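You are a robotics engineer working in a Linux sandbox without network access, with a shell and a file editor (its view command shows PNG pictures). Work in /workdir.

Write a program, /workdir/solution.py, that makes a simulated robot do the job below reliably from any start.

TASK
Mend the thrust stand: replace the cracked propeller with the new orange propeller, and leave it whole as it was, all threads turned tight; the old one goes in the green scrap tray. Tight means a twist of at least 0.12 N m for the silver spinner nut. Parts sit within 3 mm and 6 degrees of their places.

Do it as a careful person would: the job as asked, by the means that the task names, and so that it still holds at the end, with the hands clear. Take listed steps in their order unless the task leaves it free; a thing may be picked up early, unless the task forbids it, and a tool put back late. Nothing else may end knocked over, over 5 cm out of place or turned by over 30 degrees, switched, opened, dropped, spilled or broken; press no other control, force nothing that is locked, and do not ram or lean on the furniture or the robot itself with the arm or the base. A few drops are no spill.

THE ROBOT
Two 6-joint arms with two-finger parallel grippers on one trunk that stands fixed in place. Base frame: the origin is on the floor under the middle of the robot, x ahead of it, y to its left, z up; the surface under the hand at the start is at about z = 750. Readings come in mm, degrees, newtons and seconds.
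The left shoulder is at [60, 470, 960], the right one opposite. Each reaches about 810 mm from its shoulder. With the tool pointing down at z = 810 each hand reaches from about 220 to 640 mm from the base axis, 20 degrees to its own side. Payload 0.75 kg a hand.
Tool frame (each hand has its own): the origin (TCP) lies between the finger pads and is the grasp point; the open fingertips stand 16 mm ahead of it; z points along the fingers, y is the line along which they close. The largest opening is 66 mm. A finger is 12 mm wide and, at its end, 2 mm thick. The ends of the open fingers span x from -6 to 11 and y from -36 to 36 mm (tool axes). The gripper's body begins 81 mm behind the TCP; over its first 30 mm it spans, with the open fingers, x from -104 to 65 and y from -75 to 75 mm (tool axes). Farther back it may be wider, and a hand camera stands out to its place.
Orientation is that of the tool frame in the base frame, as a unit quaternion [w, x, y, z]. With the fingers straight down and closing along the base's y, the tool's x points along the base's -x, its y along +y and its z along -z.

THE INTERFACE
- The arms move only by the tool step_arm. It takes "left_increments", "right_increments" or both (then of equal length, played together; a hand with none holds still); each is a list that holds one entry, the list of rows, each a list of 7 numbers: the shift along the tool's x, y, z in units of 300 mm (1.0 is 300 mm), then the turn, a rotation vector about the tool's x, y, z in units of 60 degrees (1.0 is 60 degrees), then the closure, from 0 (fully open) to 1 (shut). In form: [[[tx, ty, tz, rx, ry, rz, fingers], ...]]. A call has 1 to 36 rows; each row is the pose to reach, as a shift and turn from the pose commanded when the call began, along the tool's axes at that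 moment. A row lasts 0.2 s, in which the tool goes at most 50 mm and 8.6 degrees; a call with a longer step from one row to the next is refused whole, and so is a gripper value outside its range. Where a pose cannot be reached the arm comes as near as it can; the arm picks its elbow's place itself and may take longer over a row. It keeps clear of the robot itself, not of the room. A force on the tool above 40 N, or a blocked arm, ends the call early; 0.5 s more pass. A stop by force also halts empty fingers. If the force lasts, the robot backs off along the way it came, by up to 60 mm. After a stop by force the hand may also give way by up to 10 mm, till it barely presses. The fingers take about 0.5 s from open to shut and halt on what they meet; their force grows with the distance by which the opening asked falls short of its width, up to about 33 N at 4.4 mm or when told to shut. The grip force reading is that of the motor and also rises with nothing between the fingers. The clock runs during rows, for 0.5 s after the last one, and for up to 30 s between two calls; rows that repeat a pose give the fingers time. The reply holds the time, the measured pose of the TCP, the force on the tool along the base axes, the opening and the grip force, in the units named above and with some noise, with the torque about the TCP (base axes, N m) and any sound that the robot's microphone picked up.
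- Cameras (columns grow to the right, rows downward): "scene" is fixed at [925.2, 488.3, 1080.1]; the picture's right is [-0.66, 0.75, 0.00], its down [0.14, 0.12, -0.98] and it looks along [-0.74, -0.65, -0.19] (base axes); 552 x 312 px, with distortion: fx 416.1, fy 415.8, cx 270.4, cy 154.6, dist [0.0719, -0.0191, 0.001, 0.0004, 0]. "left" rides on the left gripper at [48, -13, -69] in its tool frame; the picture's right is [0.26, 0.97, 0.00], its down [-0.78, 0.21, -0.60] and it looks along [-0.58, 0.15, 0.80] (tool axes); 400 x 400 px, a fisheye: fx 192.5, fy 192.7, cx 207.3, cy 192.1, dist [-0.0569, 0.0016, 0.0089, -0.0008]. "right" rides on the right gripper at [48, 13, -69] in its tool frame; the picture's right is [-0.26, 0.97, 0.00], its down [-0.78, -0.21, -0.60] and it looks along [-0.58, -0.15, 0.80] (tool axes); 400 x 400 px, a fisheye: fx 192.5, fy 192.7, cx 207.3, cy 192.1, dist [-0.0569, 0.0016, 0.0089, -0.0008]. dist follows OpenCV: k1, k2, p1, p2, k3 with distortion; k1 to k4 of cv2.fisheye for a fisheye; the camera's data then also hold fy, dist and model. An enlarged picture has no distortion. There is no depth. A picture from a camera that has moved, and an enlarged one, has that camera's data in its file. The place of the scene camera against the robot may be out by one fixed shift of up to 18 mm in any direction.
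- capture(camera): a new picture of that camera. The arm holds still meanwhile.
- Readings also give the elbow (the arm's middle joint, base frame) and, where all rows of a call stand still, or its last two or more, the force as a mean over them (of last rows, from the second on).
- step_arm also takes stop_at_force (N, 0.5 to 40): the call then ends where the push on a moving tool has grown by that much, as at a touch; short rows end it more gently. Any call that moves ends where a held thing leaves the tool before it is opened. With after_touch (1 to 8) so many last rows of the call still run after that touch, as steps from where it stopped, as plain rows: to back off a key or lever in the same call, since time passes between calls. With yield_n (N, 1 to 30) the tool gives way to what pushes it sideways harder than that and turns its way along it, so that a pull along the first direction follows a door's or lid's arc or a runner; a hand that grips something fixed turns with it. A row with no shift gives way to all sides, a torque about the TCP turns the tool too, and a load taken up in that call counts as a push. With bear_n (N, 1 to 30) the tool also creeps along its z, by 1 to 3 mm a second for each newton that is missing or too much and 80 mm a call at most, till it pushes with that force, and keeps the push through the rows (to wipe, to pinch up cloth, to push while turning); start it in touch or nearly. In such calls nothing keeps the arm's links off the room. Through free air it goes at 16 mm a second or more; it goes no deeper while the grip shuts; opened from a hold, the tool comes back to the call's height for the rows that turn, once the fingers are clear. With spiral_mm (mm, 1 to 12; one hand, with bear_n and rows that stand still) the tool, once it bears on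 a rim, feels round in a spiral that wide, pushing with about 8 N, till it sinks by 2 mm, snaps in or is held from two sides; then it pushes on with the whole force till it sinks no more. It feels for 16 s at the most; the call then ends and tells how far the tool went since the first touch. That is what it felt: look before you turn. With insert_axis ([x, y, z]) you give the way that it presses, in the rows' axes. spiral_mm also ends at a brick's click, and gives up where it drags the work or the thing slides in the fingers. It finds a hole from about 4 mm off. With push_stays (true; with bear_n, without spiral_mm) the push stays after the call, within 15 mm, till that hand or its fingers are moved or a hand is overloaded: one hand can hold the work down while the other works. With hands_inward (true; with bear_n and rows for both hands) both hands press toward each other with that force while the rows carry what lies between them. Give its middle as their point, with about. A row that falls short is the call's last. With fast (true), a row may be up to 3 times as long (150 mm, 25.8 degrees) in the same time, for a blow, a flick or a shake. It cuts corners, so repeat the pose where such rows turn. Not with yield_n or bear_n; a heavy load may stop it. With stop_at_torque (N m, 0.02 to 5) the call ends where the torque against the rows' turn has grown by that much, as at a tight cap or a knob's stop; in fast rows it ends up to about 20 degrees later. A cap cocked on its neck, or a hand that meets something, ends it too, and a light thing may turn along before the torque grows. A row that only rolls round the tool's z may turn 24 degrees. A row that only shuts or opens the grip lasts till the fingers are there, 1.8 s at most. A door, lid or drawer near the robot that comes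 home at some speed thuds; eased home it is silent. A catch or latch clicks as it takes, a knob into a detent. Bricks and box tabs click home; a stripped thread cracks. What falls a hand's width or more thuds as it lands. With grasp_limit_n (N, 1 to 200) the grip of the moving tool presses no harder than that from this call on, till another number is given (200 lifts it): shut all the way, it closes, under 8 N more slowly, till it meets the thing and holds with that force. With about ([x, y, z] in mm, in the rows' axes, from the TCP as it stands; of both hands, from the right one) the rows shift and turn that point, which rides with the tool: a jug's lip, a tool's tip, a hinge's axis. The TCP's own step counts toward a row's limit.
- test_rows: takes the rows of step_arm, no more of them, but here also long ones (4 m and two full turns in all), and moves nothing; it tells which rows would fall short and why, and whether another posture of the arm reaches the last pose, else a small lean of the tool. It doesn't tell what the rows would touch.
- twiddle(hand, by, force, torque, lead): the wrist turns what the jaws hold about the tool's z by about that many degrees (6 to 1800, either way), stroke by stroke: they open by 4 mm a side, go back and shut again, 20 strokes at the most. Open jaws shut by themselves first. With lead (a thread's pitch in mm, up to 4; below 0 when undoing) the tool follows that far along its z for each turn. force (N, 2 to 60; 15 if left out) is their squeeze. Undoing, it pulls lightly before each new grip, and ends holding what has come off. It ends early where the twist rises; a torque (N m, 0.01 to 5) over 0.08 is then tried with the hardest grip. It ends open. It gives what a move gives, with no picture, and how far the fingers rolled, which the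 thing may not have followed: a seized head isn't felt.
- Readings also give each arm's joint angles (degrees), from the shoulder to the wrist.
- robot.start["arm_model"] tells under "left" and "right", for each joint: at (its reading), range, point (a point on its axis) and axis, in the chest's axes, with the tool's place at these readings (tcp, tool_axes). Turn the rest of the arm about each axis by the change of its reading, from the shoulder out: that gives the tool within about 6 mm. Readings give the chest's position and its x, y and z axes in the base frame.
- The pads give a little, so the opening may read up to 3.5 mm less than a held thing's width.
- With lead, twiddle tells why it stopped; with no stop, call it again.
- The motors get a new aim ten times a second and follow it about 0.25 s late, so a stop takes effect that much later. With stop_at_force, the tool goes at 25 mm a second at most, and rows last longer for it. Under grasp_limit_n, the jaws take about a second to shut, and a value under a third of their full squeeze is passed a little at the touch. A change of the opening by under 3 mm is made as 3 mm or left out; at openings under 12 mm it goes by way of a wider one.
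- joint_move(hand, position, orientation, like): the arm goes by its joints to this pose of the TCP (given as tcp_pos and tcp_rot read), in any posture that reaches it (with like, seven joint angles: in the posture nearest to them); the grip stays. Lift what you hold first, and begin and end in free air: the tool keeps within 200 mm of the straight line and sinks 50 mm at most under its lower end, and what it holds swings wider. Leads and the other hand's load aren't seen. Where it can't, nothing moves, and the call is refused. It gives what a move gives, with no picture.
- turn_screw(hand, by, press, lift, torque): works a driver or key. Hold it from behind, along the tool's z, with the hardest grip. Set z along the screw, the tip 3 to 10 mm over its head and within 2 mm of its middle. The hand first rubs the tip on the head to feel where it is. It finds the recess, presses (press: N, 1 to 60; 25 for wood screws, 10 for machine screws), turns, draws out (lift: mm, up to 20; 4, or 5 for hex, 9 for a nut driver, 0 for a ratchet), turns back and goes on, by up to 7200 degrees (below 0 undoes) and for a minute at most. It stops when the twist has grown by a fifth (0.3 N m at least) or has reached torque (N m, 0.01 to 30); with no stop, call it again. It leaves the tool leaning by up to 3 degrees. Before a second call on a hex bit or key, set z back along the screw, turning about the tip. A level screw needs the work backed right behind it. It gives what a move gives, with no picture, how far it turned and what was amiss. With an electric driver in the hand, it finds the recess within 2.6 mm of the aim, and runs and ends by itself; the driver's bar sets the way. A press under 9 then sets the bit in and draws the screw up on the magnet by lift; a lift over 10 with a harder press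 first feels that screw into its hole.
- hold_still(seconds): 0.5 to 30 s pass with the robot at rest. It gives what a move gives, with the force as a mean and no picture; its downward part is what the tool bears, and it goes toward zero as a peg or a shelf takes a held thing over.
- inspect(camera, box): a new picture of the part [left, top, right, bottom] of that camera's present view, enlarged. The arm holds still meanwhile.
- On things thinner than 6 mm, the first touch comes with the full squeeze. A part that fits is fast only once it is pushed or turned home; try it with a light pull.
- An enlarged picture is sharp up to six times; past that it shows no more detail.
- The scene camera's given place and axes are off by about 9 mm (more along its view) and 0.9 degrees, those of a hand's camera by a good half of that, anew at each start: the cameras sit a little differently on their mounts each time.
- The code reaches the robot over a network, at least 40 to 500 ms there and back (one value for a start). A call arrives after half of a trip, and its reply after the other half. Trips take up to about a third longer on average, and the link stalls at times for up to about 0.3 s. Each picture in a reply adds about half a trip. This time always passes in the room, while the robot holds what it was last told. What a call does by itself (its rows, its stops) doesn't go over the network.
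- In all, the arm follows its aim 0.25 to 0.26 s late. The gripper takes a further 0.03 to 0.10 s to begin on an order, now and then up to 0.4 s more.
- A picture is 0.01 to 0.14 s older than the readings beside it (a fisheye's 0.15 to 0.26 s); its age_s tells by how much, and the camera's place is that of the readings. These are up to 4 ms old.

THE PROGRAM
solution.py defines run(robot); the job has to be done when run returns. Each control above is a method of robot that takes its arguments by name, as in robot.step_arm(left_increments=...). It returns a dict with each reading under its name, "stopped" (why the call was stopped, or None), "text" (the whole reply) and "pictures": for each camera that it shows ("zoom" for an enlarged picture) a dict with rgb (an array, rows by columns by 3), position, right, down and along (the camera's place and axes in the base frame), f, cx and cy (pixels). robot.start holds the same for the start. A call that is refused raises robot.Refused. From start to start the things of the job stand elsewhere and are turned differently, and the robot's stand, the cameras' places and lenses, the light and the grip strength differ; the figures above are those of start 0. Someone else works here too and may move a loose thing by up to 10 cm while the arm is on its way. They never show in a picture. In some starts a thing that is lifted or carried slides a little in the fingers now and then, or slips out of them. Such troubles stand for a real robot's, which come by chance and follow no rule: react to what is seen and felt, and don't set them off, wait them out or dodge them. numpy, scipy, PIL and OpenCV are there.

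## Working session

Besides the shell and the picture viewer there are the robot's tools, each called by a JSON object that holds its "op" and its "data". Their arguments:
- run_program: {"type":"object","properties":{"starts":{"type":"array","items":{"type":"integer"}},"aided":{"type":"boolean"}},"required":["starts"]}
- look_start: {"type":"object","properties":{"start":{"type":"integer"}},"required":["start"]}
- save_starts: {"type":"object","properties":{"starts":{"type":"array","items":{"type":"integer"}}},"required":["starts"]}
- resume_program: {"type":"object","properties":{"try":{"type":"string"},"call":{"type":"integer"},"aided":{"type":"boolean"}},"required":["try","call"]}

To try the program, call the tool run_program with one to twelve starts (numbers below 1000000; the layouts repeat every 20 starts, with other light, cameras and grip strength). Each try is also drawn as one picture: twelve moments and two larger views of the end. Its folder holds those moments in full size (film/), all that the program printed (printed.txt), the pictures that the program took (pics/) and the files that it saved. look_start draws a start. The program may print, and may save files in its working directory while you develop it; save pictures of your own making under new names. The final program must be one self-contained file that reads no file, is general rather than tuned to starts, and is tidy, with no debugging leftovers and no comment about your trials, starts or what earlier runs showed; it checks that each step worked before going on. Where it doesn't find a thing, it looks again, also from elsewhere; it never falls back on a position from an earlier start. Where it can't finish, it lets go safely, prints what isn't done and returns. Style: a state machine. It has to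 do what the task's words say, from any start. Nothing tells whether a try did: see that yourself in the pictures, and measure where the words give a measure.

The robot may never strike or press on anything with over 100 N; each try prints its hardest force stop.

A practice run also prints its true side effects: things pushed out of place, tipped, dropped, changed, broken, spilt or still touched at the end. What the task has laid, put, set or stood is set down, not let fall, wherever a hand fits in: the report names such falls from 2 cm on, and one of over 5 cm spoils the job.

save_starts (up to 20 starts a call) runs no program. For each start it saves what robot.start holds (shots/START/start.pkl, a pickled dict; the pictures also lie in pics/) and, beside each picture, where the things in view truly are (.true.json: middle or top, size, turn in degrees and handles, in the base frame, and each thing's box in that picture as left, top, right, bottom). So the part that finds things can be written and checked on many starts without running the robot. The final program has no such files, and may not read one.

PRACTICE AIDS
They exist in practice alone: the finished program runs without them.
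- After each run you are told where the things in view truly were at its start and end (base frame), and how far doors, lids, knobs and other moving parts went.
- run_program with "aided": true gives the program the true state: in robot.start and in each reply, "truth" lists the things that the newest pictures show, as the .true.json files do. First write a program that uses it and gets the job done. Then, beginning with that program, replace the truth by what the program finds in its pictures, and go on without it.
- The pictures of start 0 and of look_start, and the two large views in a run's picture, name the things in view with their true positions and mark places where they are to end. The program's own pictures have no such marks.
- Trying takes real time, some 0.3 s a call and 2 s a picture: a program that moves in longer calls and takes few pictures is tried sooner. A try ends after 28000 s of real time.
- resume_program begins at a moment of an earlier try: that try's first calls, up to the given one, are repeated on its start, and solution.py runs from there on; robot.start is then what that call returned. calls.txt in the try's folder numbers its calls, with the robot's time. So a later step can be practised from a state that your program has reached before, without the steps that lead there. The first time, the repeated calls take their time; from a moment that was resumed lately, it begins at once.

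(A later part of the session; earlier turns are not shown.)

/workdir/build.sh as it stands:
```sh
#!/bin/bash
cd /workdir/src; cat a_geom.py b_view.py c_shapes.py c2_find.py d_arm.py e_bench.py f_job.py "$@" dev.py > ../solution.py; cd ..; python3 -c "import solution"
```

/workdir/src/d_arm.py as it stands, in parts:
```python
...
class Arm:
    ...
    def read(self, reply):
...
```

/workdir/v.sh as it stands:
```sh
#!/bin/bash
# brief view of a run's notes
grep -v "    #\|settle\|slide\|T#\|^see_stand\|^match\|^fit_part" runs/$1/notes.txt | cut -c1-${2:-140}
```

```bash
cd /workdir && cat src/f_job.py src/dev.py
```

```text
# ---------------------------------------------------------------- the job

PITCH, THREAD_LENGTH = 0.8, 5.0
TWIST_WANTED, TWIST_ENOUGH = 0.27, 0.16
ALL_ROUND = range(0, 360, 15)
ALONG_BLADES = (0, 180)
MISHAPS_ALLOWED = 14


def bearings(part):
    return ALONG_BLADES if part.kind == "propeller" else ALL_ROUND


def turned_all_ways(pose, part):
    return [pose @ turn(Z * yaw) for yaw in bearings(part)]


class Job:
    """The state machine. Each state is a method that gives the name of the next."""

    def __init__(self, robot):
        self.arms = [Arm(robot, side) for side in ("left", "right")]
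        self.bench = Bench()
        self.blades = None
        self.interrupted = None
        self.tight = False

    # Going about

    def rise(self, arm):
        if arm.pose[2, 3] < TRAVEL_Z + TIP_Z - 5:
            arm.move(raised(arm, arm.pose))

    def go(self, arm, goal):
        """Up, across and down to a pose."""
        if min(arm.roll_room(-1), arm.roll_room(1)) < 60:
            self.rise(arm)
            arm.roll((arm.roll_room(1) - arm.roll_room(-1)) / 2)
        way = difference(goal, arm.pose)
        if length(way[:2]) > 30 or length(way[3:]) > 20:
            self.rise(arm)
            if goal[2, 3] < TRAVEL_Z + TIP_Z - 5:
                arm.move(raised(arm, goal))
        arm.move(goal)

    def rest(self, arm):
        self.go(arm, shift(300, 380 * arm.outward, TRAVEL_Z + 70) @ DOWN)

    def travel(self, arm, goal):
        """Go to a pose, or as near as the arm reaches, with the other arm out of the way."""
        other = self.arms[arm is self.arms[0]]
        if other.pose[1, 3] * other.outward < 330:
            self.rest(other)
        self.go(arm, within_reach(arm, goal))

    def nearest_arm(self, point):
        return min(self.arms, key=lambda arm: length(arm.chain.shoulder - point))

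    # Looking

    def seek(self, name, point, finder, distance=260):
        """Look over a point, and then round it, till finder(view) gives a pose; look again from right above that."""
        for offset in ((0, 0), (0, 110), (0, -110), (100, 0), (-60, 0), (60, 220), (60, -220)):
            target = np.array([point[0] + offset[0], point[1] + offset[1], BENCH_Z])
            for _ in range(2):
                arm = next((arm for arm in self.arms if arm.held), self.nearest_arm(target))
                self.travel(arm, viewpoint(arm, target, distance))
                found = finder(arm.look())
                if found is None:
                    break
                if length(found[:2, 3] - target[:2]) < 60:
                    return found
                target[:2] = found[:2, 3]
        raise Mishap(f"the {name} is not to be seen")

    def orient(self, arm):
        """Look down on the stand, to find it afresh and to correct the arm."""
        bench = self.bench
        for distance in (250, 210, 290):
            self.travel(arm, viewpoint(arm, apply(bench.stand, Z * PLATE_TOP), distance))
            rough = match(arm.look(), "stand", bench.stand[:3, 3], 140)[0]
            if rough is not None:
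                bench.stand = rough @ turn(Z * 180 * (rough[:3, 0] @ bench.stand[:3, 0] < 0))
                if bench.see_stand(arm) and bench.see_stand(arm):
                    return
        raise Mishap("the stand is not to be seen")

    def watch_stand(self, arm):
        if not self.bench.see_stand(arm):
            raise Mishap("the stand is not where it was")

    def find_tray(self, near):
        self.bench.tray = self.seek("tray", near, lambda view: match(view, "tray", level_point(near), 400)[0])

    def find_part(self, part):
        """Find a loose part afresh."""
        bench, near = self.bench, part.pose[:3, 3]
        shunned = [(bench.stand[:3, 3], 60)]
        if part.kind == "propeller":
            shunned.append((bench.pose_of(bench.new if part is bench.old else bench.old)[:3, 3], 50))
        part.pose = self.seek(part.name, near, lambda view: match(view, part.kind, near, 120, shunned)[0], 220)
        if part.place == "peg":
            bench.peg = level(part.pose, BENCH_Z)

    def check_held(self, arm):
        if not self.bench.see_held(arm):
            raise Mishap(f"the {arm.held.name} is not seen in the fingers")

    def seen_on_shaft(self, arm, part):
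        """A part's pose in the stand's frame as the hand's camera sees it, if it is on the shaft."""
        self.watch_stand(arm)
        seen = self.bench.see_part(arm, part, 5)
        if seen is not None:
            seen = inverse(self.bench.stand) @ seen
            note("ON SHAFT", part.name, untwist(seen))
            return seen if length(seen[:2, 3]) < 2.5 else None

    # Choosing

    def plan(self, part, goals):
        """The arm, and its hand's pose in a part's frame, that best take the part to one of the goals."""
        pose, boxes, choices = self.bench.pose_of(part), self.bench.obstacles(part), []
        for lean in LEANS:
            holds = [grasp(part.kind, bearing, lean) for bearing in bearings(part)]
            for arm in self.arms:
                cost, index = easiest(arm, [pose @ hold for hold in holds], boxes)
                if np.isfinite(cost):
                    cost += easiest(arm, [goal @ holds[index] for goal in goals], boxes)[0]
                    choices.append((cost + 1.5 * lean, arm, holds[index]))
        cost, arm, hold = min(choices, key=lambda choice: choice[0], default=(np.inf, None, None))
        if not np.isfinite(cost):
            raise Mishap(f"no hand can move the {part.name}")
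        note("PLAN", part.name, arm.side, "cost", cost, "lean", lean_of(-hold[:3, 2]), "bearing", heading(hold[:3, 0]))
        return arm, hold

    def best_goal(self, arm, goals):
        """The goal to which an arm best brings the part that it holds."""
        part = arm.held
        return goals[easiest(arm, [goal @ inverse(part.pose) for goal in goals], self.bench.obstacles(part))[1]]

    def free_spots(self, part):
        """The poses in which a part can stand on the bench beside the stand."""
        boxes, spine = self.bench.obstacles(part), np.linspace(-X, X, 7) * (footprint(part)[0] - 12)
        spots = [self.bench.stand @ shift(x, y) for x in (-105, 105, 130) for y in range(-125, 126, 25)]
        poses = [pose for spot in spots for pose in turned_all_ways(spot @ turn(Z * 90), part)
                 if clearance(apply(pose, spine), boxes) > 44]
        if not poses:
            raise Mishap(f"there is no room for the {part.name}")
        return poses

    # Handling a part

    def take(self, part, goals):
        """Grip a part so that it can be brought to one of the goals, and lift it. Gives the arm, if it came up."""
        bench, on_stand = self.bench, part.place == "stand"
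        if not on_stand:
            self.find_part(part)
        arm, hold = self.plan(part, goals)
        arm.set_fingers(PART_OPENING)
        self.travel(arm, shift(z=45) @ bench.pose_of(part) @ hold)
        for radius in (20, 6):
            if on_stand:
                self.watch_stand(arm)
            elif bench.see_part(arm, part, radius) is None:
                raise Mishap(f"the {part.name} is not where it was")
            arm.move(bench.pose_of(part) @ hold, pace=12.0)
        arm.settle(bench.pose_of(part) @ hold)
        arm.set_fingers(0)
        if not arm.grips(part.kind):
            raise Mishap(f"the fingers missed the {part.name}")
        was = part.place, part.pose
        arm.gripped = inverse(arm.pose) @ bench.pose_of(part)
        arm.held, part.place, part.pose = part, "hand", arm.gripped
        self.check_held(arm)
        note("TAKEN", part.name, (self.watch_stand(arm), self.on_stand(arm))[1][:3, 3] if on_stand else "")
        if arm.slide(SHAFT_TOP + 6 - self.on_stand(arm)[2, 3] if on_stand else 15, 3.0, 12.0):
            return arm
        self.let_go(arm, *was)

    def on_stand(self, arm):
        """The held part's pose in the stand's frame."""
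        return inverse(self.bench.stand) @ arm.pose @ arm.held.pose

    def let_go(self, arm, place, pose):
        part = arm.held
        arm.set_fingers(arm.opening + 16)
        arm.held, part.place, part.pose = None, place, pose

    def put_down(self, arm, place, goal):
        """Lower the held part till it bears on the bench or the tray's floor, and let go."""
        part = arm.held
        arm.move(shift(z=35) @ goal @ inverse(part.pose), pace=20.0)
        self.check_held(arm)
        hand = goal @ inverse(part.pose)
        arm.move(shift(z=10) @ hand, pace=10.0)
        if arm.slide(-22) or arm.miss(hand)[2] < -7:
            raise Mishap(f"the {part.name} does not come down on the {place}")
        self.let_go(arm, place, level(arm.pose @ part.pose, goal[2, 3]))
        arm.move(shift(z=35) @ arm.pose, pace=12.0)
        if self.bench.see_part(arm, part, 10) is None:
            raise Mishap(f"the {part.name} does not stand where it was put")

    def park(self, arm):
        """Stand the held part on a spot of the bench that is seen to be free."""
        part = arm.held
        for _ in range(6):
            goal = self.best_goal(arm, self.free_spots(part))
            self.travel(arm, shift(z=110) @ goal @ inverse(part.pose))
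            busy = clutter(arm.look(box_corners(goal, (30, 30), 0), 2), goal[:3, 3])
            note("clutter", busy, goal[:3, 3] - self.bench.stand[:3, 3])
            if busy < 9:
                return self.put_down(arm, "bench", goal)
            self.bench.cluttered.append(goal[:3, 3])
        raise Mishap(f"there is no room for the {part.name}")

    def set_aside(self, part):
        """Take a part off the stand and park it. Tells whether it came off."""
        arm = self.take(part, self.free_spots(part)) if part.place == "stand" else None
        if arm:
            self.park(arm)
        return part.place != "stand"

    def feel_for_shaft(self, arm, yaw):
        """Lower the held part onto the shaft's tip, at the likeliest place not yet ruled out, till it goes over it."""
        bench, part = self.bench, arm.held

        def over_tip(gap, offset=(0, 0)):
            return bench.stand @ shift(*offset, SHAFT_TOP + gap) @ turn(Z * yaw) @ inverse(part.pose)

        offsets = grid(2.4, 0.3)
        odds = np.exp(-length(offsets) ** 2)
        hits = np.exp(-length(offsets[:, None] - offsets) ** 2 / 2)
        self.travel(arm, over_tip(38))
        self.watch_stand(arm)
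        self.check_held(arm)
        for _ in range(14):
            offset = offsets[np.argmax(hits @ odds)]
            arm.move(over_tip(5, offset), pace=10.0)
            self.watch_stand(arm)
            self.check_held(arm)
            arm.settle(over_tip(0, offset), 0.4, 1.5, hover=3.5)
            arm.slide(SHAFT_TOP - 6 - self.on_stand(arm)[2, 3], 2.0, 7.0, swing=True)
            reached = self.on_stand(arm)[:3, 3]
            note("PECK", part.name, offset, "reached", reached, turn_of(self.on_stand(arm)))
            if reached[2] < SHAFT_TOP - 1.6 and length(reached[:2]) < 2.5:
                return
            odds *= 0.1 + ramp(length(offsets - reached[:2]), 0.6, 1.4)
            arm.slide(SHAFT_TOP + 5 - reached[2], 3.0)
        raise Mishap(f"the {part.name} does not go over the shaft")

    def mount(self, part, seat):
        """Put a part over the shaft, lower it to a height on the stand, and see that it sits there."""
        bench = self.bench
        if part.place == "stand":
            arm = self.nearest_arm(bench.stand[:3, 3])
            self.travel(arm, shift(z=40) @ bench.pose_of(part) @ self.plan(part, [bench.pose_of(part)])[1])
        else:
            goals = turned_all_ways(bench.stand @ level(self.blades, seat), part)
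            arm = self.take(part, goals)
            if arm is None:
                raise Mishap(f"the {part.name} can't be lifted")
            pose = inverse(bench.stand) @ self.best_goal(arm, goals)
            self.feel_for_shaft(arm, heading(pose[:3, 0]))
            arm.slide(seat - 6 - self.on_stand(arm)[2, 3], force=7.0)
            note("SEAT", seat, untwist(self.on_stand(arm)))
            self.let_go(arm, "stand", pose)
        seen = self.seen_on_shaft(arm, part)
        if seen is None:
            raise Mishap(f"the {part.name} is not seen on the shaft")
        askew = abs(wrapped(heading(seen[:3, 0]) - heading(self.blades[:3, 0]), 180)) * (part.kind == "propeller")
        if abs(seen[2, 3] - seat) > 3 or askew > 4:
            part.pose = level(seen, max(seen[2, 3], seat))
            self.set_aside(part)
            raise Mishap(f"the {part.name} did not sit right")

    # Turning the nut

    def straddle_nut(self):
        """Bring the open fingers of the nearer arm down on both sides of the nut."""
        bench, nut = self.bench, self.bench.nut
        arm = self.nearest_arm(bench.stand[:3, 3])
        arm.set_fingers(PART_OPENING)
        hold = grasp("nut", shoulder_bearing(arm, bench.stand[:3, 3]) - heading(bench.pose_of(nut)[:3, 0]))
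        self.travel(arm, shift(z=36) @ bench.pose_of(nut) @ hold)
        self.watch_stand(arm)
        arm.move(bench.pose_of(nut) @ hold, pace=12.0)
        return arm

    def grip_nut(self, arm, sign):
        """Open the fingers, wind the wrist back for a stroke this way, and shut them on the nut's middle."""
        arm.set_fingers(PART_OPENING)
        arm.roll(-sign * arm.roll_room(-sign))
        self.watch_stand(arm)
        pose = self.bench.pose_of(self.bench.nut)
        arm.settle(pose @ grasp("nut", heading((inverse(pose) @ arm.pose)[:3, 0])))
        arm.set_fingers(0)
        if not arm.grips("nut"):
            raise Mishap("the fingers missed the nut")

    def turn_nut(self, arm, by, **options):
        """Turn the gripped nut, and keep count of its height. Tells how far it turned."""
        nut, turned = self.bench.nut, arm.roll(by, **options)
        nut.pose = shift(z=np.clip(nut.pose[2, 3] - turned / 360 * PITCH, SEAT["nut"], SEAT["nut"] + THREAD_LENGTH))
        note("TURN", by, turned, "torque", arm.torque, arm.force, arm.opening, nut.pose[2, 3])
        if not arm.grips("nut"):
            raise Mishap("the fingers slid off the nut")
        return turned

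    def wrist_friction(self, arm):
        """The torque that is read while the empty hand rolls the way that tightens."""
        readings = []
        for _ in range(6):
            arm.roll(2)
            readings.append(arm.torque)
        return np.mean(readings[2:])

    def pull_tight(self, arm, friction):
        """Turn on in small steps till the nut takes the twist wanted. Gives the twist that it took last."""
        twists = [0.0, 0.0]
        while np.mean(twists[-2:]) < TWIST_WANTED and len(twists) < 22 and np.sum(np.greater(twists, TWIST_ENOUGH)) < 12:
            self.turn_nut(arm, 2)
            twists.append(friction - arm.torque)
        note("TWISTS", friction, np.array(twists))
        return np.mean(twists[-2:])

    # The states

    def survey(self):
        bench, middle = self.bench, np.array([400, 0, BENCH_Z])
        for arm in self.arms:
            arm.set_fingers(FULL_OPENING)
            if not arm.calibrate():
                self.travel(arm, viewpoint(arm, middle + Y * 150 * arm.outward, 200))
                if not arm.calibrate():
                    raise Mishap(f"the {arm.side} camera does not make out its fingers")

        def stand_in(view):
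            choices, shunned = [(None, 0)], []
            for _ in range(2):
                blades = match(view, "propeller", middle + Z * SEAT["propeller"], 300, shunned)[0]
                if blades is not None:
                    choices.append(match(view, "stand", level_point(blades[:3, 3]), 25))
                    shunned.append((blades[:3, 3], 70))
            return max(choices, key=lambda choice: choice[1] * (choice[0] is not None))[0]

        bench.stand = self.seek("stand", middle, stand_in, 330)
        arm = self.nearest_arm(bench.stand[:3, 3])
        blades = self.seek(bench.old.name, bench.stand[:3, 3], lambda view: match(
            view, "propeller", apply(bench.stand, Z * SEAT["propeller"]), 30)[0])
        bench.old.pose = shift(z=SEAT["propeller"]) @ turn(Z * (heading(blades[:3, 0]) - heading(bench.stand[:3, 0])))
        self.orient(arm)
        bench.old.pose = self.blades = inverse(bench.stand) @ along_blades(arm.look(), bench.pose_of(bench.old))
        note("BLADES", untwist(self.blades))
        self.orient(self.arms[arm is self.arms[0]])
        middle = bench.stand[:3, 3]
        self.find_tray(middle)
        bench.new.pose = self.seek(bench.new.name, middle, lambda view: match(
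            view, "propeller", middle + Z * PEG_SEAT, 400, [(middle, 100)])[0])
        bench.peg = level(bench.new.pose, BENCH_Z)
        return "unscrew"

    def unscrew(self):
        arm = self.straddle_nut()
        left = 360 * ((SEAT["nut"] + THREAD_LENGTH - self.bench.nut.pose[2, 3]) / PITCH + 0.5)
        while left > 5:
            self.grip_nut(arm, -1)
            left += self.turn_nut(arm, -min(left, arm.roll_room(-1)))
        arm.set_fingers(PART_OPENING)
        return "park_nut"

    def park_nut(self):
        if self.set_aside(self.bench.nut):
            return "park_washer"
        raise Mishap("the nut does not come off", "unscrew")

    def park_washer(self):
        if self.set_aside(self.bench.washer):
            return "scrap"
        raise Mishap("the washer does not come off")

    def scrap(self):
        bench, part = self.bench, self.bench.old

        def goals():
            return turned_all_ways(bench.tray @ shift(z=TRAY_FLOOR), part)

        self.find_tray(bench.tray[:3, 3])
        if part.place != "stand":
            self.find_part(part)
        if not lies_in_tray(bench.tray, bench.pose_of(part)):
            arm = self.take(part, goals())
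            if arm is None:
                raise Mishap("the cracked propeller can't be lifted")
            self.travel(arm, shift(z=110) @ self.best_goal(arm, goals()) @ inverse(part.pose) @ shift(y=70 * arm.outward))
            tray = match(arm.look(), "tray", bench.tray[:3, 3], 130)[0]
            if tray is None or length(difference(tray, bench.tray)[:2]) > 40:
                raise Mishap("the tray is not where it was")
            bench.tray = tray
            goal = self.best_goal(arm, goals())
            self.travel(arm, shift(z=110) @ goal @ inverse(part.pose))
            self.put_down(arm, "tray", goal)
            self.find_tray(bench.tray[:3, 3])
            note("IN TRAY", untwist(inverse(bench.tray) @ part.pose))
            if not lies_in_tray(bench.tray, part.pose):
                raise Mishap("the cracked propeller does not lie in the tray")
        part.place = "tray"
        return "fit_propeller"

    def fit_propeller(self):
        self.mount(self.bench.new, SEAT["propeller"])
        return "fit_washer"

    def fit_washer(self):
        self.mount(self.bench.washer, SEAT["washer"])
        return "fit_nut"

    def fit_nut(self):
        self.mount(self.bench.nut, SEAT["nut"] + THREAD_LENGTH)
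        return "tighten"

    def tighten(self):
        nut, arm = self.bench.nut, self.straddle_nut()
        friction, turned = self.wrist_friction(arm), 0
        while turned < 360 * (THREAD_LENGTH / PITCH + 2.5):
            self.grip_nut(arm, 1)
            if nut.pose[2, 3] > SEAT["nut"] + THREAD_LENGTH - PITCH:
                arm.steer(arm.turns_to(shift(z=-2.5) @ arm.pose), free=False)
            stroke = arm.roll_room(1) - 42
            went = self.turn_nut(arm, stroke, pace=9.0, stop_at_torque=0.1)
            turned += went
            if (went < stroke - 5 or friction - arm.torque > 0.1) and self.pull_tight(arm, friction) > TWIST_ENOUGH:
                break
        else:
            arm.set_fingers(PART_OPENING)
            raise Mishap("the nut does not get tight", "fit_nut" if self.set_aside(nut) else "tighten")
        arm.relax()
        arm.set_fingers(PART_OPENING)
        seen = self.seen_on_shaft(arm, nut)
        if seen is None or seen[2, 3] > SEAT["nut"] + 2.5:
            raise Mishap("the nut binds above its seat")
        self.tight = True
        return "clear"

    def clear(self):
        for arm in self.arms:
            self.rest(arm)
        return None

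    def recover(self):
        """Free the hands, find the stand afresh, and go back to the state that failed."""
        bench = self.bench
        for arm in self.arms:
            arm.relax()
            part = arm.held
            if part:
                pose = self.on_stand(arm)
                if length(pose[:2, 3]) < 4 and pose[2, 3] < SHAFT_TOP - 1.6:
                    self.let_go(arm, "stand", level(pose, SEAT[part.kind] + THREAD_LENGTH * (part is bench.nut)))
                elif not arm.grips(part.kind):
                    self.let_go(arm, "bench", level(arm.pose @ part.pose, BENCH_Z))
            if not arm.held and arm.opening < PART_OPENING - 12:
                arm.set_fingers(PART_OPENING)
            self.rise(arm)
        if self.interrupted != "survey":
            for arm in sorted(self.arms, key=lambda arm: arm.held is None):
                if arm.held:
                    self.park(arm)
                self.orient(arm)
        return self.interrupted


def run(robot):
    job = Job(robot)
    state, mishaps = "survey", 0
    while state:
        note("=====", state)
        try:
            state = getattr(job, state)()
        except (Mishap, robot.Refused) as mishap:
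            print(f"{state}: {mishap.args[0]}")
            note("MISHAP", state, mishap.args[0])
            mishaps += 1
            if state != "recover":
                job.interrupted = mishap.args[1] if isinstance(mishap, Mishap) and mishap.args[1:] else state
            state = "recover" if mishaps < 3 else None


# ---- development only
import pickle as _pickle, traceback as _tb
_OUT=[]
def note(*a):
    _OUT.append(' '.join(np.array2string(x,precision=2,suppress_small=True,max_line_width=250) if isinstance(x,np.ndarray) else '%.2f'%x if isinstance(x,(float,np.floating)) else str(x) for x in a))
_SHORT={'new orange propeller':'new','blue thrust washer':'washer','silver spinner nut':'nut','cracked propeller':'old','thrust stand':'stand','propeller peg':'peg','green scrap tray':'tray'}
class _Rec:
    def __init__(s,r):
        s._r=r; s.start=r.start; s.Refused=r.Refused; s.calls=[]; s.old={}; s._t(r.start)
    def _t(s,rep):
        tr={_SHORT[t['name']]:(*[int(c) for c in t['centre']],int(t['yaw']),t['tilt']) for t in rep.get('truth') or [] if 'centre' in t and t['name'] in _SHORT}
        ch={k:v for k,v in tr.items() if s.old.get(k)!=v}; s.old.update(tr)
        if ch: note('    T#%d'%len(s.calls),*[f'{k}:{v}' for k,v in ch.items()])
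    def __getattr__(s,n):
        def f(**k):
            try: rep=getattr(s._r,n)(**k)
            except s.Refused as e:
                s.calls.append((n,k,('refused',str(e)))); note('REFUSED',n,str(e)); raise
            s.calls.append((n,k,rep)); s._t(rep)
            extra=[l for l in rep['text'].split('\n') if not any(w in l.split(':')[0] for w in ('time_s','mean force','_tcp_','_force','_torque','_opening','_joint angles','_elbow','joints allow','chest ','times; it has','taken','truth'))]
            if n=='step_arm' and (extra or rep.get('stopped')):
                h='left' if 'left_increments' in k else 'right'
                note('!#%d'%len(s.calls),rep.get('stopped'),extra,rep.get(h+'_tcp_pos'),'F',rep.get(h+'_force'),'open',rep.get(h+'_opening'))
            if rep.get('pictures') and n!='step_arm': note('    #%d'%len(s.calls),n,k.get('camera'))
            return rep
        return f
_main=run
def run(robot):
    r=_Rec(robot)
    try: _main(r)
    except Exception:
        note(_tb.format_exc()); print(_tb.format_exc()[-300:])
    finally:
        _pickle.dump((r.start,r.calls),open('log.pkl','wb')); open('notes.txt','w').write('\n'.join(_OUT)+'\n')
```

```bash
cd /workdir && cat tools.py an23.py; ls runs | tail -20; cat shots/0/pics/*scene*.true.json | head -c 3500
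```

```text
import pickle, numpy as np, cv2, importlib, sys, glob
import solution as S
from solution import *
np.set_printoptions(precision=2,suppress=True,linewidth=220)
class End(Exception): pass
class Replay:
    class Refused(Exception): pass
    def __init__(s,run,upto=None):
        s.start,s.calls=pickle.load(open(f'runs/{run}/log.pkl','rb')); s.i=0; s.upto=upto
    def __getattr__(s,n):
        def f(**k):
            if s.i>=len(s.calls) or (s.upto and s.i>=s.upto): raise End()
            m,kk,rep=s.calls[s.i]
            if m!=n: raise End(f'diverged at {s.i+1}: {n} for {m}')
            s.i+=1
            if isinstance(rep,tuple): raise s.Refused(rep[1])
            return rep
        return f
def overlay(view,pose,shape,sc=2,col=(0,255,0),im=None,edges=True):
    if im is None: im=cv2.resize(view.rgb.astype(np.uint8),None,fx=sc,fy=sc,interpolation=cv2.INTER_CUBIC)
    o=visible_outline(view,pose,shape)
    if len(o)==0: return im
    u=view.project(apply(pose,o[:,:3])); q,n,w=find_edges(view,pose,o,2); ok=(length(q-u)<1)&(w>0)
    for p,k in zip(u,ok): cv2.circle(im,tuple(int(round(a*16)) for a in (p+.5)*sc-.5),20,col if k or not edges else (255,0,0),-1,cv2.LINE_AA,4)
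    return im
def sheet(ims,out,cols=3,labels=None):
    h=max(i.shape[0] for i in ims); w=max(i.shape[1] for i in ims); cols=min(cols,len(ims))
    W=np.zeros((h*((len(ims)+cols-1)//cols),w*cols,3),np.uint8)
    for k,i in enumerate(ims):
        i=i.copy()
        if labels: cv2.putText(i,str(labels[k]),(3,14),0,.45,(255,255,0),1,cv2.LINE_AA)
        W[k//cols*h:k//cols*h+i.shape[0],k%cols*w:k%cols*w+i.shape[1]]=i
    cv2.imwrite(out,W[...,::-1])
FITS=[]
def record_fits():
    f0=S.fit
    def f(view,pose,shape,*a,**k):
        r=f0(view,pose,shape,*a,**k); FITS.append((view,pose,shape,r,CUR[0].i if CUR else 0,list(view.screens))); return r
    S.fit=f
CUR=[]
def replay(run,upto=None):
    r=Replay(run,upto); CUR[:]=[r]; S._OUT.clear()
    try: S._main(S._Rec(r))
    except End as e: S._OUT.append(str(e))
    return r
# match scores on all whole views of runs, against the truth
from tools import *
import sys
NAMES={'thrust stand':'stand','green scrap tray':'tray','new orange propeller':'propeller','cracked propeller':'propeller','blue thrust washer':'washer','silver spinner nut':'nut'}
res={}
for run in sys.argv[1:]:
    st,calls=pickle.load(open(run+'/log.pkl','rb')); T={}
    for i,(n,k,rep) in enumerate([('s',{},st)]+calls):
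        if isinstance(rep,tuple): continue
        for t in rep.get('truth') or []:
            if 'centre' in t and t['name'] in NAMES: T[t['name']]=t
        if n!='capture': continue
        cam=k['camera']; v=View(rep['pictures'][cam])
        if v.pose[2,3]<940 or rep[cam+'_opening']<25: continue
        w,*q=rep[cam+'_tcp_rot']; tool=frame(Rotation.from_quat([*q,w]).as_matrix(),rep[cam+'_tcp_pos'])
        v.screens=[fingers_screen(inverse(tool)@v.pose,rep[cam+'_opening'])]
        for name,t in T.items():
            kind=NAMES[name]; c=np.array([*t['centre'][:2],t['foot_top_z'][0]])
            if kind in('washer','nut') and c[2]>800: continue
            loc=apply(inverse(v.pose),c[None]+Z*8)
            if not v.shows(loc)[0] or length(c[:2]-v.pose[:2,3])>130: continue
            sh=[(np.array(T['thrust stand']['centre']),30)] if kind in('washer','nut') else []
            p,sc=match(v,kind,c,150 if kind!='propeller' else 70,sh,T['thrust stand']['centre'][0]+200)
            res.setdefault((name,run[5:]),[]).append('-' if p is None else '%.2f%s'%(sc,'' if length(p[:2,3]-c[:2])<35 else '!%d(#%d)'%(length(p[:2,3]-c[:2]),i)))
for k in sorted(res): print(k[0][:9],k[1],' '.join(res[k][:14]))
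006_start7
007_start7
008_start7
009_start7
010_start0
011_start7
012_start7
013_start7
014_start7
015_start7
016_start7
017_start7
018_start7
019_start7
020_start0
020_start12
020_start13
020_start2
020_start5
020_start6
{"time_s": 0.0, "things": [{"name": "new orange propeller", "centre": [374.0, 177.0, 772.0], "size": [178.0, 19.0, 9.0], "yaw": -27.0, "tilt": 0, "foot_top_z": [768.0, 777.0], "box": [313, 253, 410, 274]}, {"name": "blue thrust washer", "centre": [425.0, 30.0, 848.0], "size": [22.0, 22.0, 9.0], "yaw": -90.0, "tilt": 0, "foot_top_z": [844.0, 853.0], "box": [267, 203, 280, 210]}, {"name": "silver spinner nut", "centre": [425.0, 30.0, 867.0], "size": [24.0, 24.0, 28.0], "yaw": -90.0, "tilt": 0, "foot_top_z": [853.0, 881.0], "box": [266, 188, 281, 204]}, {"name": "cracked propeller", "centre": [425.0, 30.0, 839.0], "size": [178.0, 19.0, 9.0], "yaw": -90.0, "tilt": 0, "foot_top_z": [835.0, 844.0], "box": [237, 200, 316, 223]}, {"name": "green scrap tray", "top": [427.0, -176.0, 754.0], "size": [82.0, 202.0], "yaw": -104.0}, {"name": "green scrap tray", "centre": [427.0, -176.0, 761.0], "size": [90.0, 210.0, 22.0], "yaw": -104.0, "tilt": 0, "foot_top_z": [750.0, 772.0], "box": [141, 207, 252, 250]}, {"name": "roll stick", "centre": [395.0, 402.0, 816.0], "handles": [[395.0, 402.0, 821.0]], "moves": "turns", "axis": [1.0, 0.0, 0.0], "pivot": [395.0, 402.0, 788.0], "now": -0.0, "shut_open": [-25.0, 25.0], "box": [524, 281, 535, 310]}, {"name": "propeller peg", "centre": [374.0, 177.0, 763.0], "size": [50.0, 70.0, 27.0], "yaw": -117.0, "tilt": 0, "foot_top_z": [750.0, 777.0], "box": [336, 260, 391, 287]}, {"name": "thrust stand", "centre": [425.0, 30.0, 806.0], "size": [130.0, 110.0, 111.0], "yaw": -90.0, "tilt": 0, "foot_top_z": [750.0, 861.0], "box": [226, 214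, 321, 280]}, {"name": "transmitter power button", "centre": [395.0, 450.0, 792.0], "handles": [[395.0, 450.0, 794.0]], "moves": "slides", "axis": [0.0, 0.0, -1.0], "now": -0.0, "shut_open": [0.0, 2.0]}, {"name": "radio transmitter", "centre": [418.0, 450.0, 771.0], "size": [180.0, 215.0, 42.0], "yaw": -90.0, "tilt": 0, "foot_top_z": [750.0, 792.0], "box": [481, 281, 557, 318]}, {"name": "throttle stick", "centre": [383.0, 498.0, 813.0], "handles": [[381.0, 498.0, 818.0]], "moves": "turns", "axis": [0.0, 1.0, 0.0], "pivot": [395.0, 498.0, 788.0], "now": -25.0, "shut_open": [-25.0, 25.0]}, {"name": "red propeller nut", "centre": [686.0, -180.0, 947.0], "size": [13.0, 11.0, 18.0], "yaw": -90.0, "tilt": 0, "foot_top_z": [938.0, 956.0], "box": [53, 151, 62, 164]}, {"name": "motor bell", "centre": [686.0, -180.0, 925.0], "moves": "turns", "axis": [0.0, 0.0, 1.0], "pivot": [686.0, -180.0, 908.0], "now": 0.0, "shut_open": [0.0, 360.0], "box": [48, 162, 70, 180]}, {"name": "tare button", "centre": [582.0, 475.0, 772.0], "handles": [[582.0, 475.0, 774.0]], "moves": "slides", "axis": [0.0, 0.0, -1.0], "now": -0.0, "shut_open": [0.0, 2.0]}]}
```

View /workdir/start0/pics/000_scene.png

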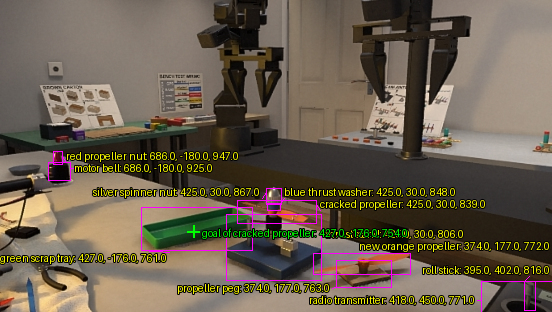

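```bash
cd /workdir && python3 - <<'E'
s=open('an23.py').read()
s=s.replace("T={}\n","T={}; R=dict(st)\n")
s=s.replace("        if n!='capture': continue\n","        if 'left_tcp_pos' in rep or 'right_tcp_pos' in rep: R.update(rep)\n        if n!='capture': continue\n")
s=s.replace("rep[cam+'_opening']","R[cam+'_opening']").replace("rep[cam+'_tcp_rot']","R[cam+'_tcp_rot']").replace("rep[cam+'_tcp_pos']","R[cam+'_tcp_pos']")
open('an23.py','w').write(s)
E
./build.sh && time python3 an23.py runs/020_* runs/019_start7
```

```text
blue thru 019_start7 0.88
blue thru 020_start0 0.48 0.86 0.64 0.84 0.63 0.44 0.76 0.70 0.67 0.46 0.86 0.64 0.84 0.61
cracked p 019_start7 0.52 0.64 0.57 0.59 0.59 0.58 0.60 0.60 0.62 0.61 0.74
cracked p 020_start0 0.63 0.59 0.64 0.65 0.58 0.61 0.57 0.79 0.56 0.80 0.51 0.81 0.50 0.81
cracked p 020_start12 0.66 0.62 0.65 0.65 0.52 0.66 0.66 0.76 0.55 0.54
cracked p 020_start13 0.68 0.70 0.71 0.42 0.68 0.63 0.72 0.69 0.69 0.71 0.42 0.68 0.64 0.72
cracked p 020_start2 0.56 0.53 0.58 0.58 0.58 0.57 0.63 0.56 0.67 0.56 0.62 0.52 0.63 0.66
cracked p 020_start5 0.65 0.69 0.69 0.65 0.67 0.64 0.69 0.68 0.64 0.67 0.68 0.57 0.68 0.69
cracked p 020_start6 0.50 0.54 0.63 0.54 0.63 0.47 0.54 0.64 0.54 0.64 0.46 0.54 0.62 0.55
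green scr 019_start7 0.49 0.43 0.87 0.72 0.71 0.56
green scr 020_start0 0.96 0.92 0.76 0.80 0.61 0.57 0.74 0.56 0.74 0.56 0.74
green scr 020_start12 0.89 0.60 0.64 0.64 0.62 0.62 0.61 0.65 0.59 0.51 0.50
green scr 020_start2 0.73 0.89 0.93 0.93
green scr 020_start5 0.58 0.69
green scr 020_start6 0.56 0.45 0.56 0.46 0.56 0.46
new orang 019_start7 0.79 0.78 0.79 0.79 0.88 0.90 0.87 - 0.65 0.78 0.67 0.79 0.67
new orang 020_start0 0.58!39(#10) 0.58!36(#12) 0.57!36(#15) 0.50!39(#23) 0.86 0.54!36(#39) 0.90 0.88 0.92 0.82 0.92 0.79
new orang 020_start12 0.84 0.84
new orang 020_start13 0.75 0.73 0.73
new orang 020_start2 0.86 0.86 0.85 0.86 0.85
new orang 020_start5 0.75 0.74 0.83 0.78 0.88
new orang 020_start6 0.83 0.79 0.82 0.80 0.82 0.81
silver sp 019_start7 0.53 0.62!59(#136) 0.65 0.58!48(#361) 0.55 0.64!50(#384)
thrust st 019_start7 0.61 0.58 0.58 0.59 0.59 0.58 0.59 0.59 0.68 0.65 0.37!48(#288) 0.55 0.69 0.66
thrust st 020_start0 0.52 0.56 0.58 0.58 0.54 0.56 0.50 0.56 0.45 0.58 0.55 0.46 0.57 0.54
thrust st 020_start12 0.58 0.58 0.58 0.58 0.52 0.57 0.57 0.54 0.70 0.53 0.73
thrust st 020_start13 0.55 0.58 0.54 0.41 0.58 0.60 0.55 0.55 0.58 0.54 0.41 0.58 0.60 0.55
thrust st 020_start2 0.56 0.54 0.59 0.56 0.57 0.57 0.53 0.47 0.58 0.58 0.59 0.56 0.58 0.57
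thrust st 020_start5 0.63 0.54 0.57 0.54 0.58 0.63 0.52 0.56 0.53 0.59 0.58 0.61 0.53 0.55
thrust st 020_start6 0.52 0.48 0.57 0.63 0.57 0.51 0.48 0.56 0.63 0.57 0.51 0.49 0.58 0.63
real	0m37.589s
user	0m37.385s
sys	0m0.386s
```

{"op": "run_program", "data": {"starts": [0,2], "aided": true}}

```text
start 0: the program ran to its end; ended at 957 s after 640 calls; force stops 0; side effects: none; picture: runs/021_start0/film.png
truly, at the start (base frame, mm): new orange propeller middle [374.0, 177.0, 772.0], turned -27.0 degrees; blue thrust washer middle [425.0, 30.0, 848.0], turned -90.0 degrees; silver spinner nut middle [425.0, 30.0, 867.0], turned -90.0 degrees; cracked propeller middle [425.0, 30.0, 839.0], turned -90.0 degrees; green scrap tray top [427.0, -176.0, 754.0], turned -104.0 degrees; green scrap tray middle [427.0, -176.0, 761.0], turned -104.0 degrees; roll stick middle [395.0, 402.0, 816.0], turned to -0.0 degrees (shut -25.0, open 25.0); propeller peg middle [374.0, 177.0, 763.0], turned -117.0 degrees; thrust stand middle [425.0, 30.0, 806.0], turned -90.0 degrees; transmitter power button middle [395.0, 450.0, 792.0], slid to -0.0 (shut 0.0, open 2.0); radio transmitter middle [418.0, 450.0, 771.0], turned -90.0 degrees; throttle stick middle [383.0, 498.0, 813.0], turned to -25.0 degrees (shut -25.0, open 25.0); red propeller nut middle [686.0, -180.0, 947.0], turned -90.0 degrees; motor bell middle [686.0, -180.0, 925.0], turned to 0.0 degrees (shut 0.0, open 360.0); tare button middle [582.0, 475.0, 772.0], slid to -0.0 (shut 0.0, open 2.0)
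truly, at the end (base frame, mm): new orange propeller middle [425.0, 30.0, 839.0], turned -91.0 degrees; blue thrust washer middle [425.0, 30.0, 848.0], turned -81.0 degrees; silver spinner nut middle [425.0, 30.0, 867.0], turned 52.0 degrees; cracked propeller middle [425.0, -176.0, 758.0], turned 167.0 degrees; green scrap tray top [426.0, -181.0, 754.0], turned -104.0 degrees; roll stick middle [395.0, 402.0, 816.0], turned to -0.0 degrees (shut -25.0, open 25.0); radio transmitter middle [418.0, 450.0, 771.0], turned -90.0 degrees; propeller peg middle [373.0, 177.0, 763.0], turned -117.0 degrees; green scrap tray middle [426.0, -181.0, 761.0], turned -104.0 degrees; red propeller nut middle [686.0, -520.0, 947.0], turned -90.0 degrees; motor bell middle [686.0, -520.0, 925.0], turned to 0.0 degrees (shut 0.0, open 360.0); thrust stand middle [425.0, 30.0, 806.0], turned -90.0 degrees; spare radio receiver middle [670.0, -494.0, 763.0], turned -63.0 degrees; red propeller nut middle [686.0, -180.0, 947.0], turned -90.0 degrees; bench scale middle [650.0, 520.0, 761.0], turned -90.0 degrees; motor bell middle [686.0, -180.0, 925.0], turned to 0.0 degrees (shut 0.0, open 360.0)
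truly, parts that move: roll stick turns from -25 (shut) to 25 (open) degrees: -0 at the start, -0 to -0 on the way, -0 at the end; transmitter power button slides from 0 (shut) to 2 (open) mm: -0 at the start, -0 to -0 on the way, -0 at the end; throttle stick turns from -25 (shut) to 25 (open) degrees: -25 at the start, -25 to -25 on the way, -25 at the end; motor bell turns from 0 (shut) to 360 (open) degrees: 0 at the start, 0 to 0 on the way, 0 at the end; tare button slides from 0 (shut) to 2 (open) mm: -0 at the start, -0 to -0 on the way, -0 at the end; pliers handle turns from 0 (shut) to 35 (open) degrees: -0 at the start, -0 to -0 on the way, -0 at the end; motor bell turns from 0 (shut) to 360 (open) degrees: 0 at the start, 0 to 0 on the way, 0 at the end; motor bell turns from 0 (shut) to 360 (open) degrees: 0 at the start, 0 to 0 on the way, 0 at the end
fit_nut: the spinner nut is not where it was
fit_nut: the spinner nut is not where it was

start 2: the program ran to its end; ended at 753 s after 477 calls; force stops 0; side effects: none; picture: runs/021_start2/film.png
truly, at the start (base frame, mm): new orange propeller middle [357.0, 156.0, 772.0], turned 25.0 degrees; blue thrust washer middle [325.0, -20.0, 848.0], turned -90.0 degrees; silver spinner nut middle [325.0, -20.0, 867.0], turned -90.0 degrees; cracked propeller middle [325.0, -20.0, 839.0], turned -90.0 degrees; green scrap tray top [363.0, -198.0, 754.0], turned -117.0 degrees; red propeller nut middle [586.0, -230.0, 947.0], turned -90.0 degrees; motor bell middle [586.0, -230.0, 925.0], turned to 0.0 degrees (shut 0.0, open 360.0); propeller peg middle [357.0, 156.0, 763.0], turned -65.0 degrees; green scrap tray middle [363.0, -198.0, 761.0], turned -117.0 degrees; roll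 stick middle [295.0, 352.0, 816.0], turned to -0.0 degrees (shut -25.0, open 25.0); thrust stand middle [325.0, -20.0, 806.0], turned -90.0 degrees; transmitter power button middle [295.0, 400.0, 792.0], slid to -0.0 (shut 0.0, open 2.0); radio transmitter middle [318.0, 400.0, 771.0], turned -90.0 degrees; long-nose pliers middle [595.0, -255.0, 759.0], turned -85.0 degrees; throttle stick middle [283.0, 448.0, 813.0], turned to -25.0 degrees (shut -25.0, open 25.0); pliers handle middle [612.0, -239.0, 759.0], turned to -0.0 degrees (shut 0.0, open 35.0)
truly, at the end (base frame, mm): new orange propeller middle [325.0, -20.0, 839.0], turned -89.0 degrees; blue thrust washer middle [325.0, -20.0, 848.0], turned -114.0 degrees; silver spinner nut middle [325.0, -20.0, 867.0], turned -154.0 degrees; cracked propeller middle [359.0, -192.0, 758.0], turned 154.0 degrees; green scrap tray top [363.0, -198.0, 754.0], turned -117.0 degrees; roll stick middle [295.0, 352.0, 816.0], turned to -0.0 degrees (shut -25.0, open 25.0); throttle stick middle [283.0, 448.0, 813.0], turned to -25.0 degrees (shut -25.0, open 25.0); transmitter power button middle [295.0, 400.0, 792.0], slid to -0.0 (shut 0.0, open 2.0); radio transmitter middle [318.0, 400.0, 771.0], turned -90.0 degrees; green scrap tray middle [363.0, -198.0, 761.0], turned -117.0 degrees; propeller peg middle [359.0, 155.0, 763.0], turned -65.0 degrees; red propeller nut middle [586.0, -230.0, 947.0], turned -90.0 degrees; motor bell middle [586.0, -230.0, 925.0], turned to 0.0 degrees (shut 0.0, open 360.0); bench scale middle [550.0, 470.0, 761.0], turned -90.0 degrees; red propeller nut middle [586.0, -570.0, 947.0], turned -90.0 degrees; motor bell middle [586.0, -570.0, 925.0], turned to 0.0 degrees (shut 0.0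, open 360.0)
truly, parts that move: motor bell turns from 0 (shut) to 360 (open) degrees: 0 at the start, 0 to 0 on the way, 0 at the end; roll stick turns from -25 (shut) to 25 (open) degrees: -0 at the start, -0 to -0 on the way, -0 at the end; transmitter power button slides from 0 (shut) to 2 (open) mm: -0 at the start, -0 to -0 on the way, -0 at the end; throttle stick turns from -25 (shut) to 25 (open) degrees: -25 at the start, -25 to -25 on the way, -25 at the end; pliers handle turns from 0 (shut) to 35 (open) degrees: -0 at the start, -0 to -0 on the way, -0 at the end; arming switch turns from -25 (shut) to 25 (open) degrees: -25 at the start, -25 to -25 on the way, -25 at the end; tare button slides from 0 (shut) to 2 (open) mm: -0 at the start, -0 to -0 on the way, -0 at the end; scale pan slides from -1 (shut) to 4 (open) mm: 0.1 at the start, 0.1 to 0.1 on the way, 0.1 at the end
```

```bash
cd /workdir && ./v.sh 021_start0 170 | sed -n '/===== scrap/,$p' | head -120; echo; ./v.sh 021_start2 170 | sed -n '/===== fit_prop/,$p' | head -70
```

```text
===== scrap
PLAN cracked propeller right cost 101.56 lean 15.00 bearing 180.00
held [ 4.17  0.03 16.06] slid [-0.96  0.48  2.01 -0.09  0.25  1.21]
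TAKEN cracked propeller [-1.01 -1.55 86.36]
held [ 4.16  0.01 16.17] slid [-0.92  0.47  1.91 -0.   -0.29 -0.17]
IN TRAY [-0.29  2.09  4.    0.    0.    0.29]
===== fit_propeller
PLAN new propeller left cost 84.77 lean 0.00 bearing 180.00
held [ 3.06  0.04 17.83] slid [-0.65 -0.32 -0.03 -0.3   0.52 -0.47]
TAKEN new propeller 
held [ 3.04  0.08 17.89] slid [-0.63 -0.27 -0.09 -0.06  0.6  -0.59]
held [ 3.09  0.06 17.82] slid [-0.67 -0.29 -0.02 -0.19  0.67 -0.71]
PECK new propeller [0. 0.] reached [ -0.25   0.37 104.83] [  0.29   0.46 -90.83]
SEAT 85.00 [  0.32  -0.28  85.68   0.35  -0.16 -90.53]
ON SHAFT new propeller [  0.15   0.    85.23   0.1   -0.03 -91.67]
===== fit_washer
PLAN thrust washer left cost 46.92 lean 5.00 bearing -165.00
held [ 1.88  0.16 17.73] slid [ 0.55  0.63  0.03  0.54 -0.04  0.  ]
TAKEN thrust washer 
held [ 2.03  0.12 17.88] slid [ 0.43  0.55 -0.14  0.07  0.02  0.  ]
held [ 2.02  0.11 17.9 ] slid [ 0.44  0.55 -0.15  0.01 -0.03  0.  ]
PECK thrust washer [0. 0.] reached [  0.26   0.46 105.94] [   0.87    0.31 -105.72]
SEAT 94.00 [  -0.25    1.01   94.36    0.79    0.82 -105.92]
ON SHAFT thrust washer [   0.1     0.11   94.18    0.44   -0.04 -105.58]
===== fit_nut
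PLAN spinner nut left cost 122.75 lean 25.00 bearing 150.00
MISHAP fit_nut the spinner nut is not where it was
===== recover
===== fit_nut
PLAN spinner nut left cost 42.45 lean 5.00 bearing -135.00
MISHAP fit_nut the spinner nut is not where it was
===== recover
===== fit_nut
PLAN spinner nut left cost 43.90 lean 5.00 bearing -150.00
held [ 0.6   0.01 19.5 ] slid [ 0.39  0.74  0.5  -1.1  -0.39  0.  ]
TAKEN spinner nut 
held [ 0.91  0.14 21.29] slid [ 0.21  0.78 -1.31 -0.91  1.26  0.  ]
held [ 1.02  0.27 21.34] slid [ 0.04  0.84 -1.37 -0.77  1.8   0.  ]
PECK spinner nut [0. 0.] reached [ -0.35  -0.07 108.2 ] [  -0.06    0.96 -120.36]
SEAT 108.00 [  -0.41   -0.1   108.2    -0.02    0.83 -120.35]
ON SHAFT spinner nut [  -0.06   -0.02  108.36   -0.12    0.03 -120.58]
===== tighten
TURN 287.64 287.36 torque -0.13 [ 2.1 -1.3  6.1] 22.60 107.36
TURN 287.52 287.24 torque -0.11 [-2.8  3.2  3.7] 21.10 106.72
TURN 287.63 287.12 torque -0.13 [ 5.2 -7.5  1. ] 22.60 106.09
TURN 287.58 287.11 torque -0.11 [ 0.  -0.4  0.3] 21.30 105.45
TURN 287.16 286.93 torque -0.07 [-2.9  3.3  0.9] 21.10 104.81
TURN 287.55 287.39 torque -0.07 [-2.7  3.6 -0.4] 22.80 104.17
TURN 287.72 287.35 torque -0.11 [-1.3  2.2  0.7] 21.30 103.53
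!#624 stopped in row 20 (left hand): the torque grew by the amount asked; the commanded pose is now the measured one ['stopped in row 20 (left hand): the torque grew by t
TURN 287.59 167.69 torque 0.21 [-8.3 11.  -0.8] 21.30 103.16
TURN 2 0.65 torque -0.24 [-6.   6.8 -0.5] 21.10 103.16
TURN 2 2.20 torque -0.26 [-3.9  3.8 -0.5] 21.10 103.15
TURN 2 1.73 torque -0.28 [-3.4  3.9  0. ] 21.10 103.15
TURN 2 2.00 torque -0.31 [-10.5  12.8  -0.4] 21.30 103.14
TURN 2 1.85 torque -0.31 [ 4.9 -7.3  3.5] 21.30 103.14
TURN 2 1.97 torque -0.31 [ 1.6 -3.   2.2] 21.30 103.14
TURN 2 1.80 torque -0.27 [-1.3  1.7 -0.1] 21.30 103.13
TURN 2 2.40 torque -0.33 [-3.9  2.9  0.1] 21.30 103.13
TURN 2 1.66 torque -0.42 [-4.   4.4 -0.2] 21.40 103.12
TWISTS -0.08 [0.   0.   0.17 0.18 0.21 0.23 0.24 0.23 0.19 0.26 0.34]
ON SHAFT spinner nut [ -0.09   0.41 104.12   0.13   0.16  -0.  ]
===== clear

===== fit_propeller
PLAN new propeller left cost 89.80 lean 0.00 bearing 180.00
held [ 2.74  0.07 17.19] slid [ 0.16 -0.22  0.56  0.33  0.46  0.08]
TAKEN new propeller 
held [ 2.71  0.07 17.35] slid [ 0.2  -0.21  0.4   0.57  0.42 -0.11]
held [ 2.73  0.05 17.32] slid [ 0.17 -0.24  0.44  0.44  0.47 -0.16]
PECK new propeller [0. 0.] reached [  0.2   -0.03 105.07] [  0.02   1.8  -89.92]
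SEAT 85.00 [  0.11  -0.6   86.77  -0.01   1.81 -89.89]
ON SHAFT new propeller [  0.27   0.13  85.5    0.23   0.   -89.27]
===== fit_washer
PLAN thrust washer right cost 33.46 lean 0.00 bearing -45.00
held [ 2.47 -0.1  17.  ] slid [-0.3   0.1   0.35 -0.05  0.16  0.  ]
TAKEN thrust washer 
held [ 2.5  -0.09 17.04] slid [-0.29  0.08  0.31 -0.11 -0.06  0.  ]
held [ 2.44 -0.13 17.11] slid [-0.3   0.15  0.24  0.08 -0.01 -0.  ]
PECK thrust washer [0. 0.] reached [ -0.24   0.82 104.34] [ -0.05   1.44 -45.59]
SEAT 94.00 [  0.31   2.12  94.75   0.22   1.42 -45.47]
ON SHAFT thrust washer [ -0.15  -0.1   94.37  -0.35  -0.27 -45.12]
===== fit_nut
PLAN spinner nut left cost 34.67 lean 0.00 bearing -150.00
held [-0.32  0.08 18.52] slid [-0.76 -0.71  0.11 -0.25  0.86 -0.  ]
TAKEN spinner nut 
held [-0.36  0.05 18.49] slid [-0.71 -0.72  0.14 -0.23  0.72 -0.  ]
held [-0.37  0.02 18.59] slid [-0.69 -0.73  0.04 -0.41  0.72  0.  ]
PECK spinner nut [0. 0.] reached [ -0.36   0.02 108.53] [  -0.22    0.79 -105.01]
SEAT 108.00 [  -0.3     0.12  108.44   -0.06    0.69 -105.02]
ON SHAFT spinner nut [  -0.36    0.02  108.54    0.17   -0.17 -105.12]
===== tighten
TURN 286.49 286.20 torque -0.11 [1.  1.1 8. ] 21.20 107.36
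TURN 287.22 286.82 torque -0.14 [1.9 3.1 8.8] 22.50 106.73
TURN 287.48 287.07 torque -0.11 [-0.1 -1.5 -0.6] 22.50 106.09
TURN 287.93 287.76 torque -0.05 [1.3 1.9 0.4] 21.20 105.45
TURN 287.82 287.18 torque -0.12 [4.  6.6 0.8] 22.80 104.81
TURN 287.54 287.30 torque -0.09 [2.9 3.8 0.2] 21.40 104.17
TURN 287.69 287.44 torque -0.11 [0.6 0.9 0.2] 22.30 103.53
!#464 stopped in row 16 (right hand): the torque grew by the amount asked; the commanded pose is now the measured one ['stopped in row 16 (right hand): the torque grew by
TURN 287.75 135.34 torque 0.17 [0.6 3.1 1.6] 22.50 103.23
TURN 2 0.65 torque -0.29 [-0.2 -1.5 -0.2] 22.50 103.23
TURN 2 1.96 torque -0.31 [ 0.5 -1.3 -0.3] 22.50 103.23
TURN 2 1.96 torque -0.32 [-0.1 -1.   0.6] 22.50 103.22
TURN 2 2.17 torque -0.27 [-0.5 -2.9  0.4] 22.50 103.22
TURN 2 1.56 torque -0.44 [-1.6 -3.   0.3] 22.50 103.21
TURN 2 2.25 torque -0.36 [-1.9 -3.8 -0.3] 22.80 103.21
TWISTS -0.08 [0.   0.   0.21 0.22 0.23 0.18 0.36 0.28]
ON SHAFT spinner nut [ -0.57  -0.26 104.    -0.19   0.02  -0.  ]
===== clear
```

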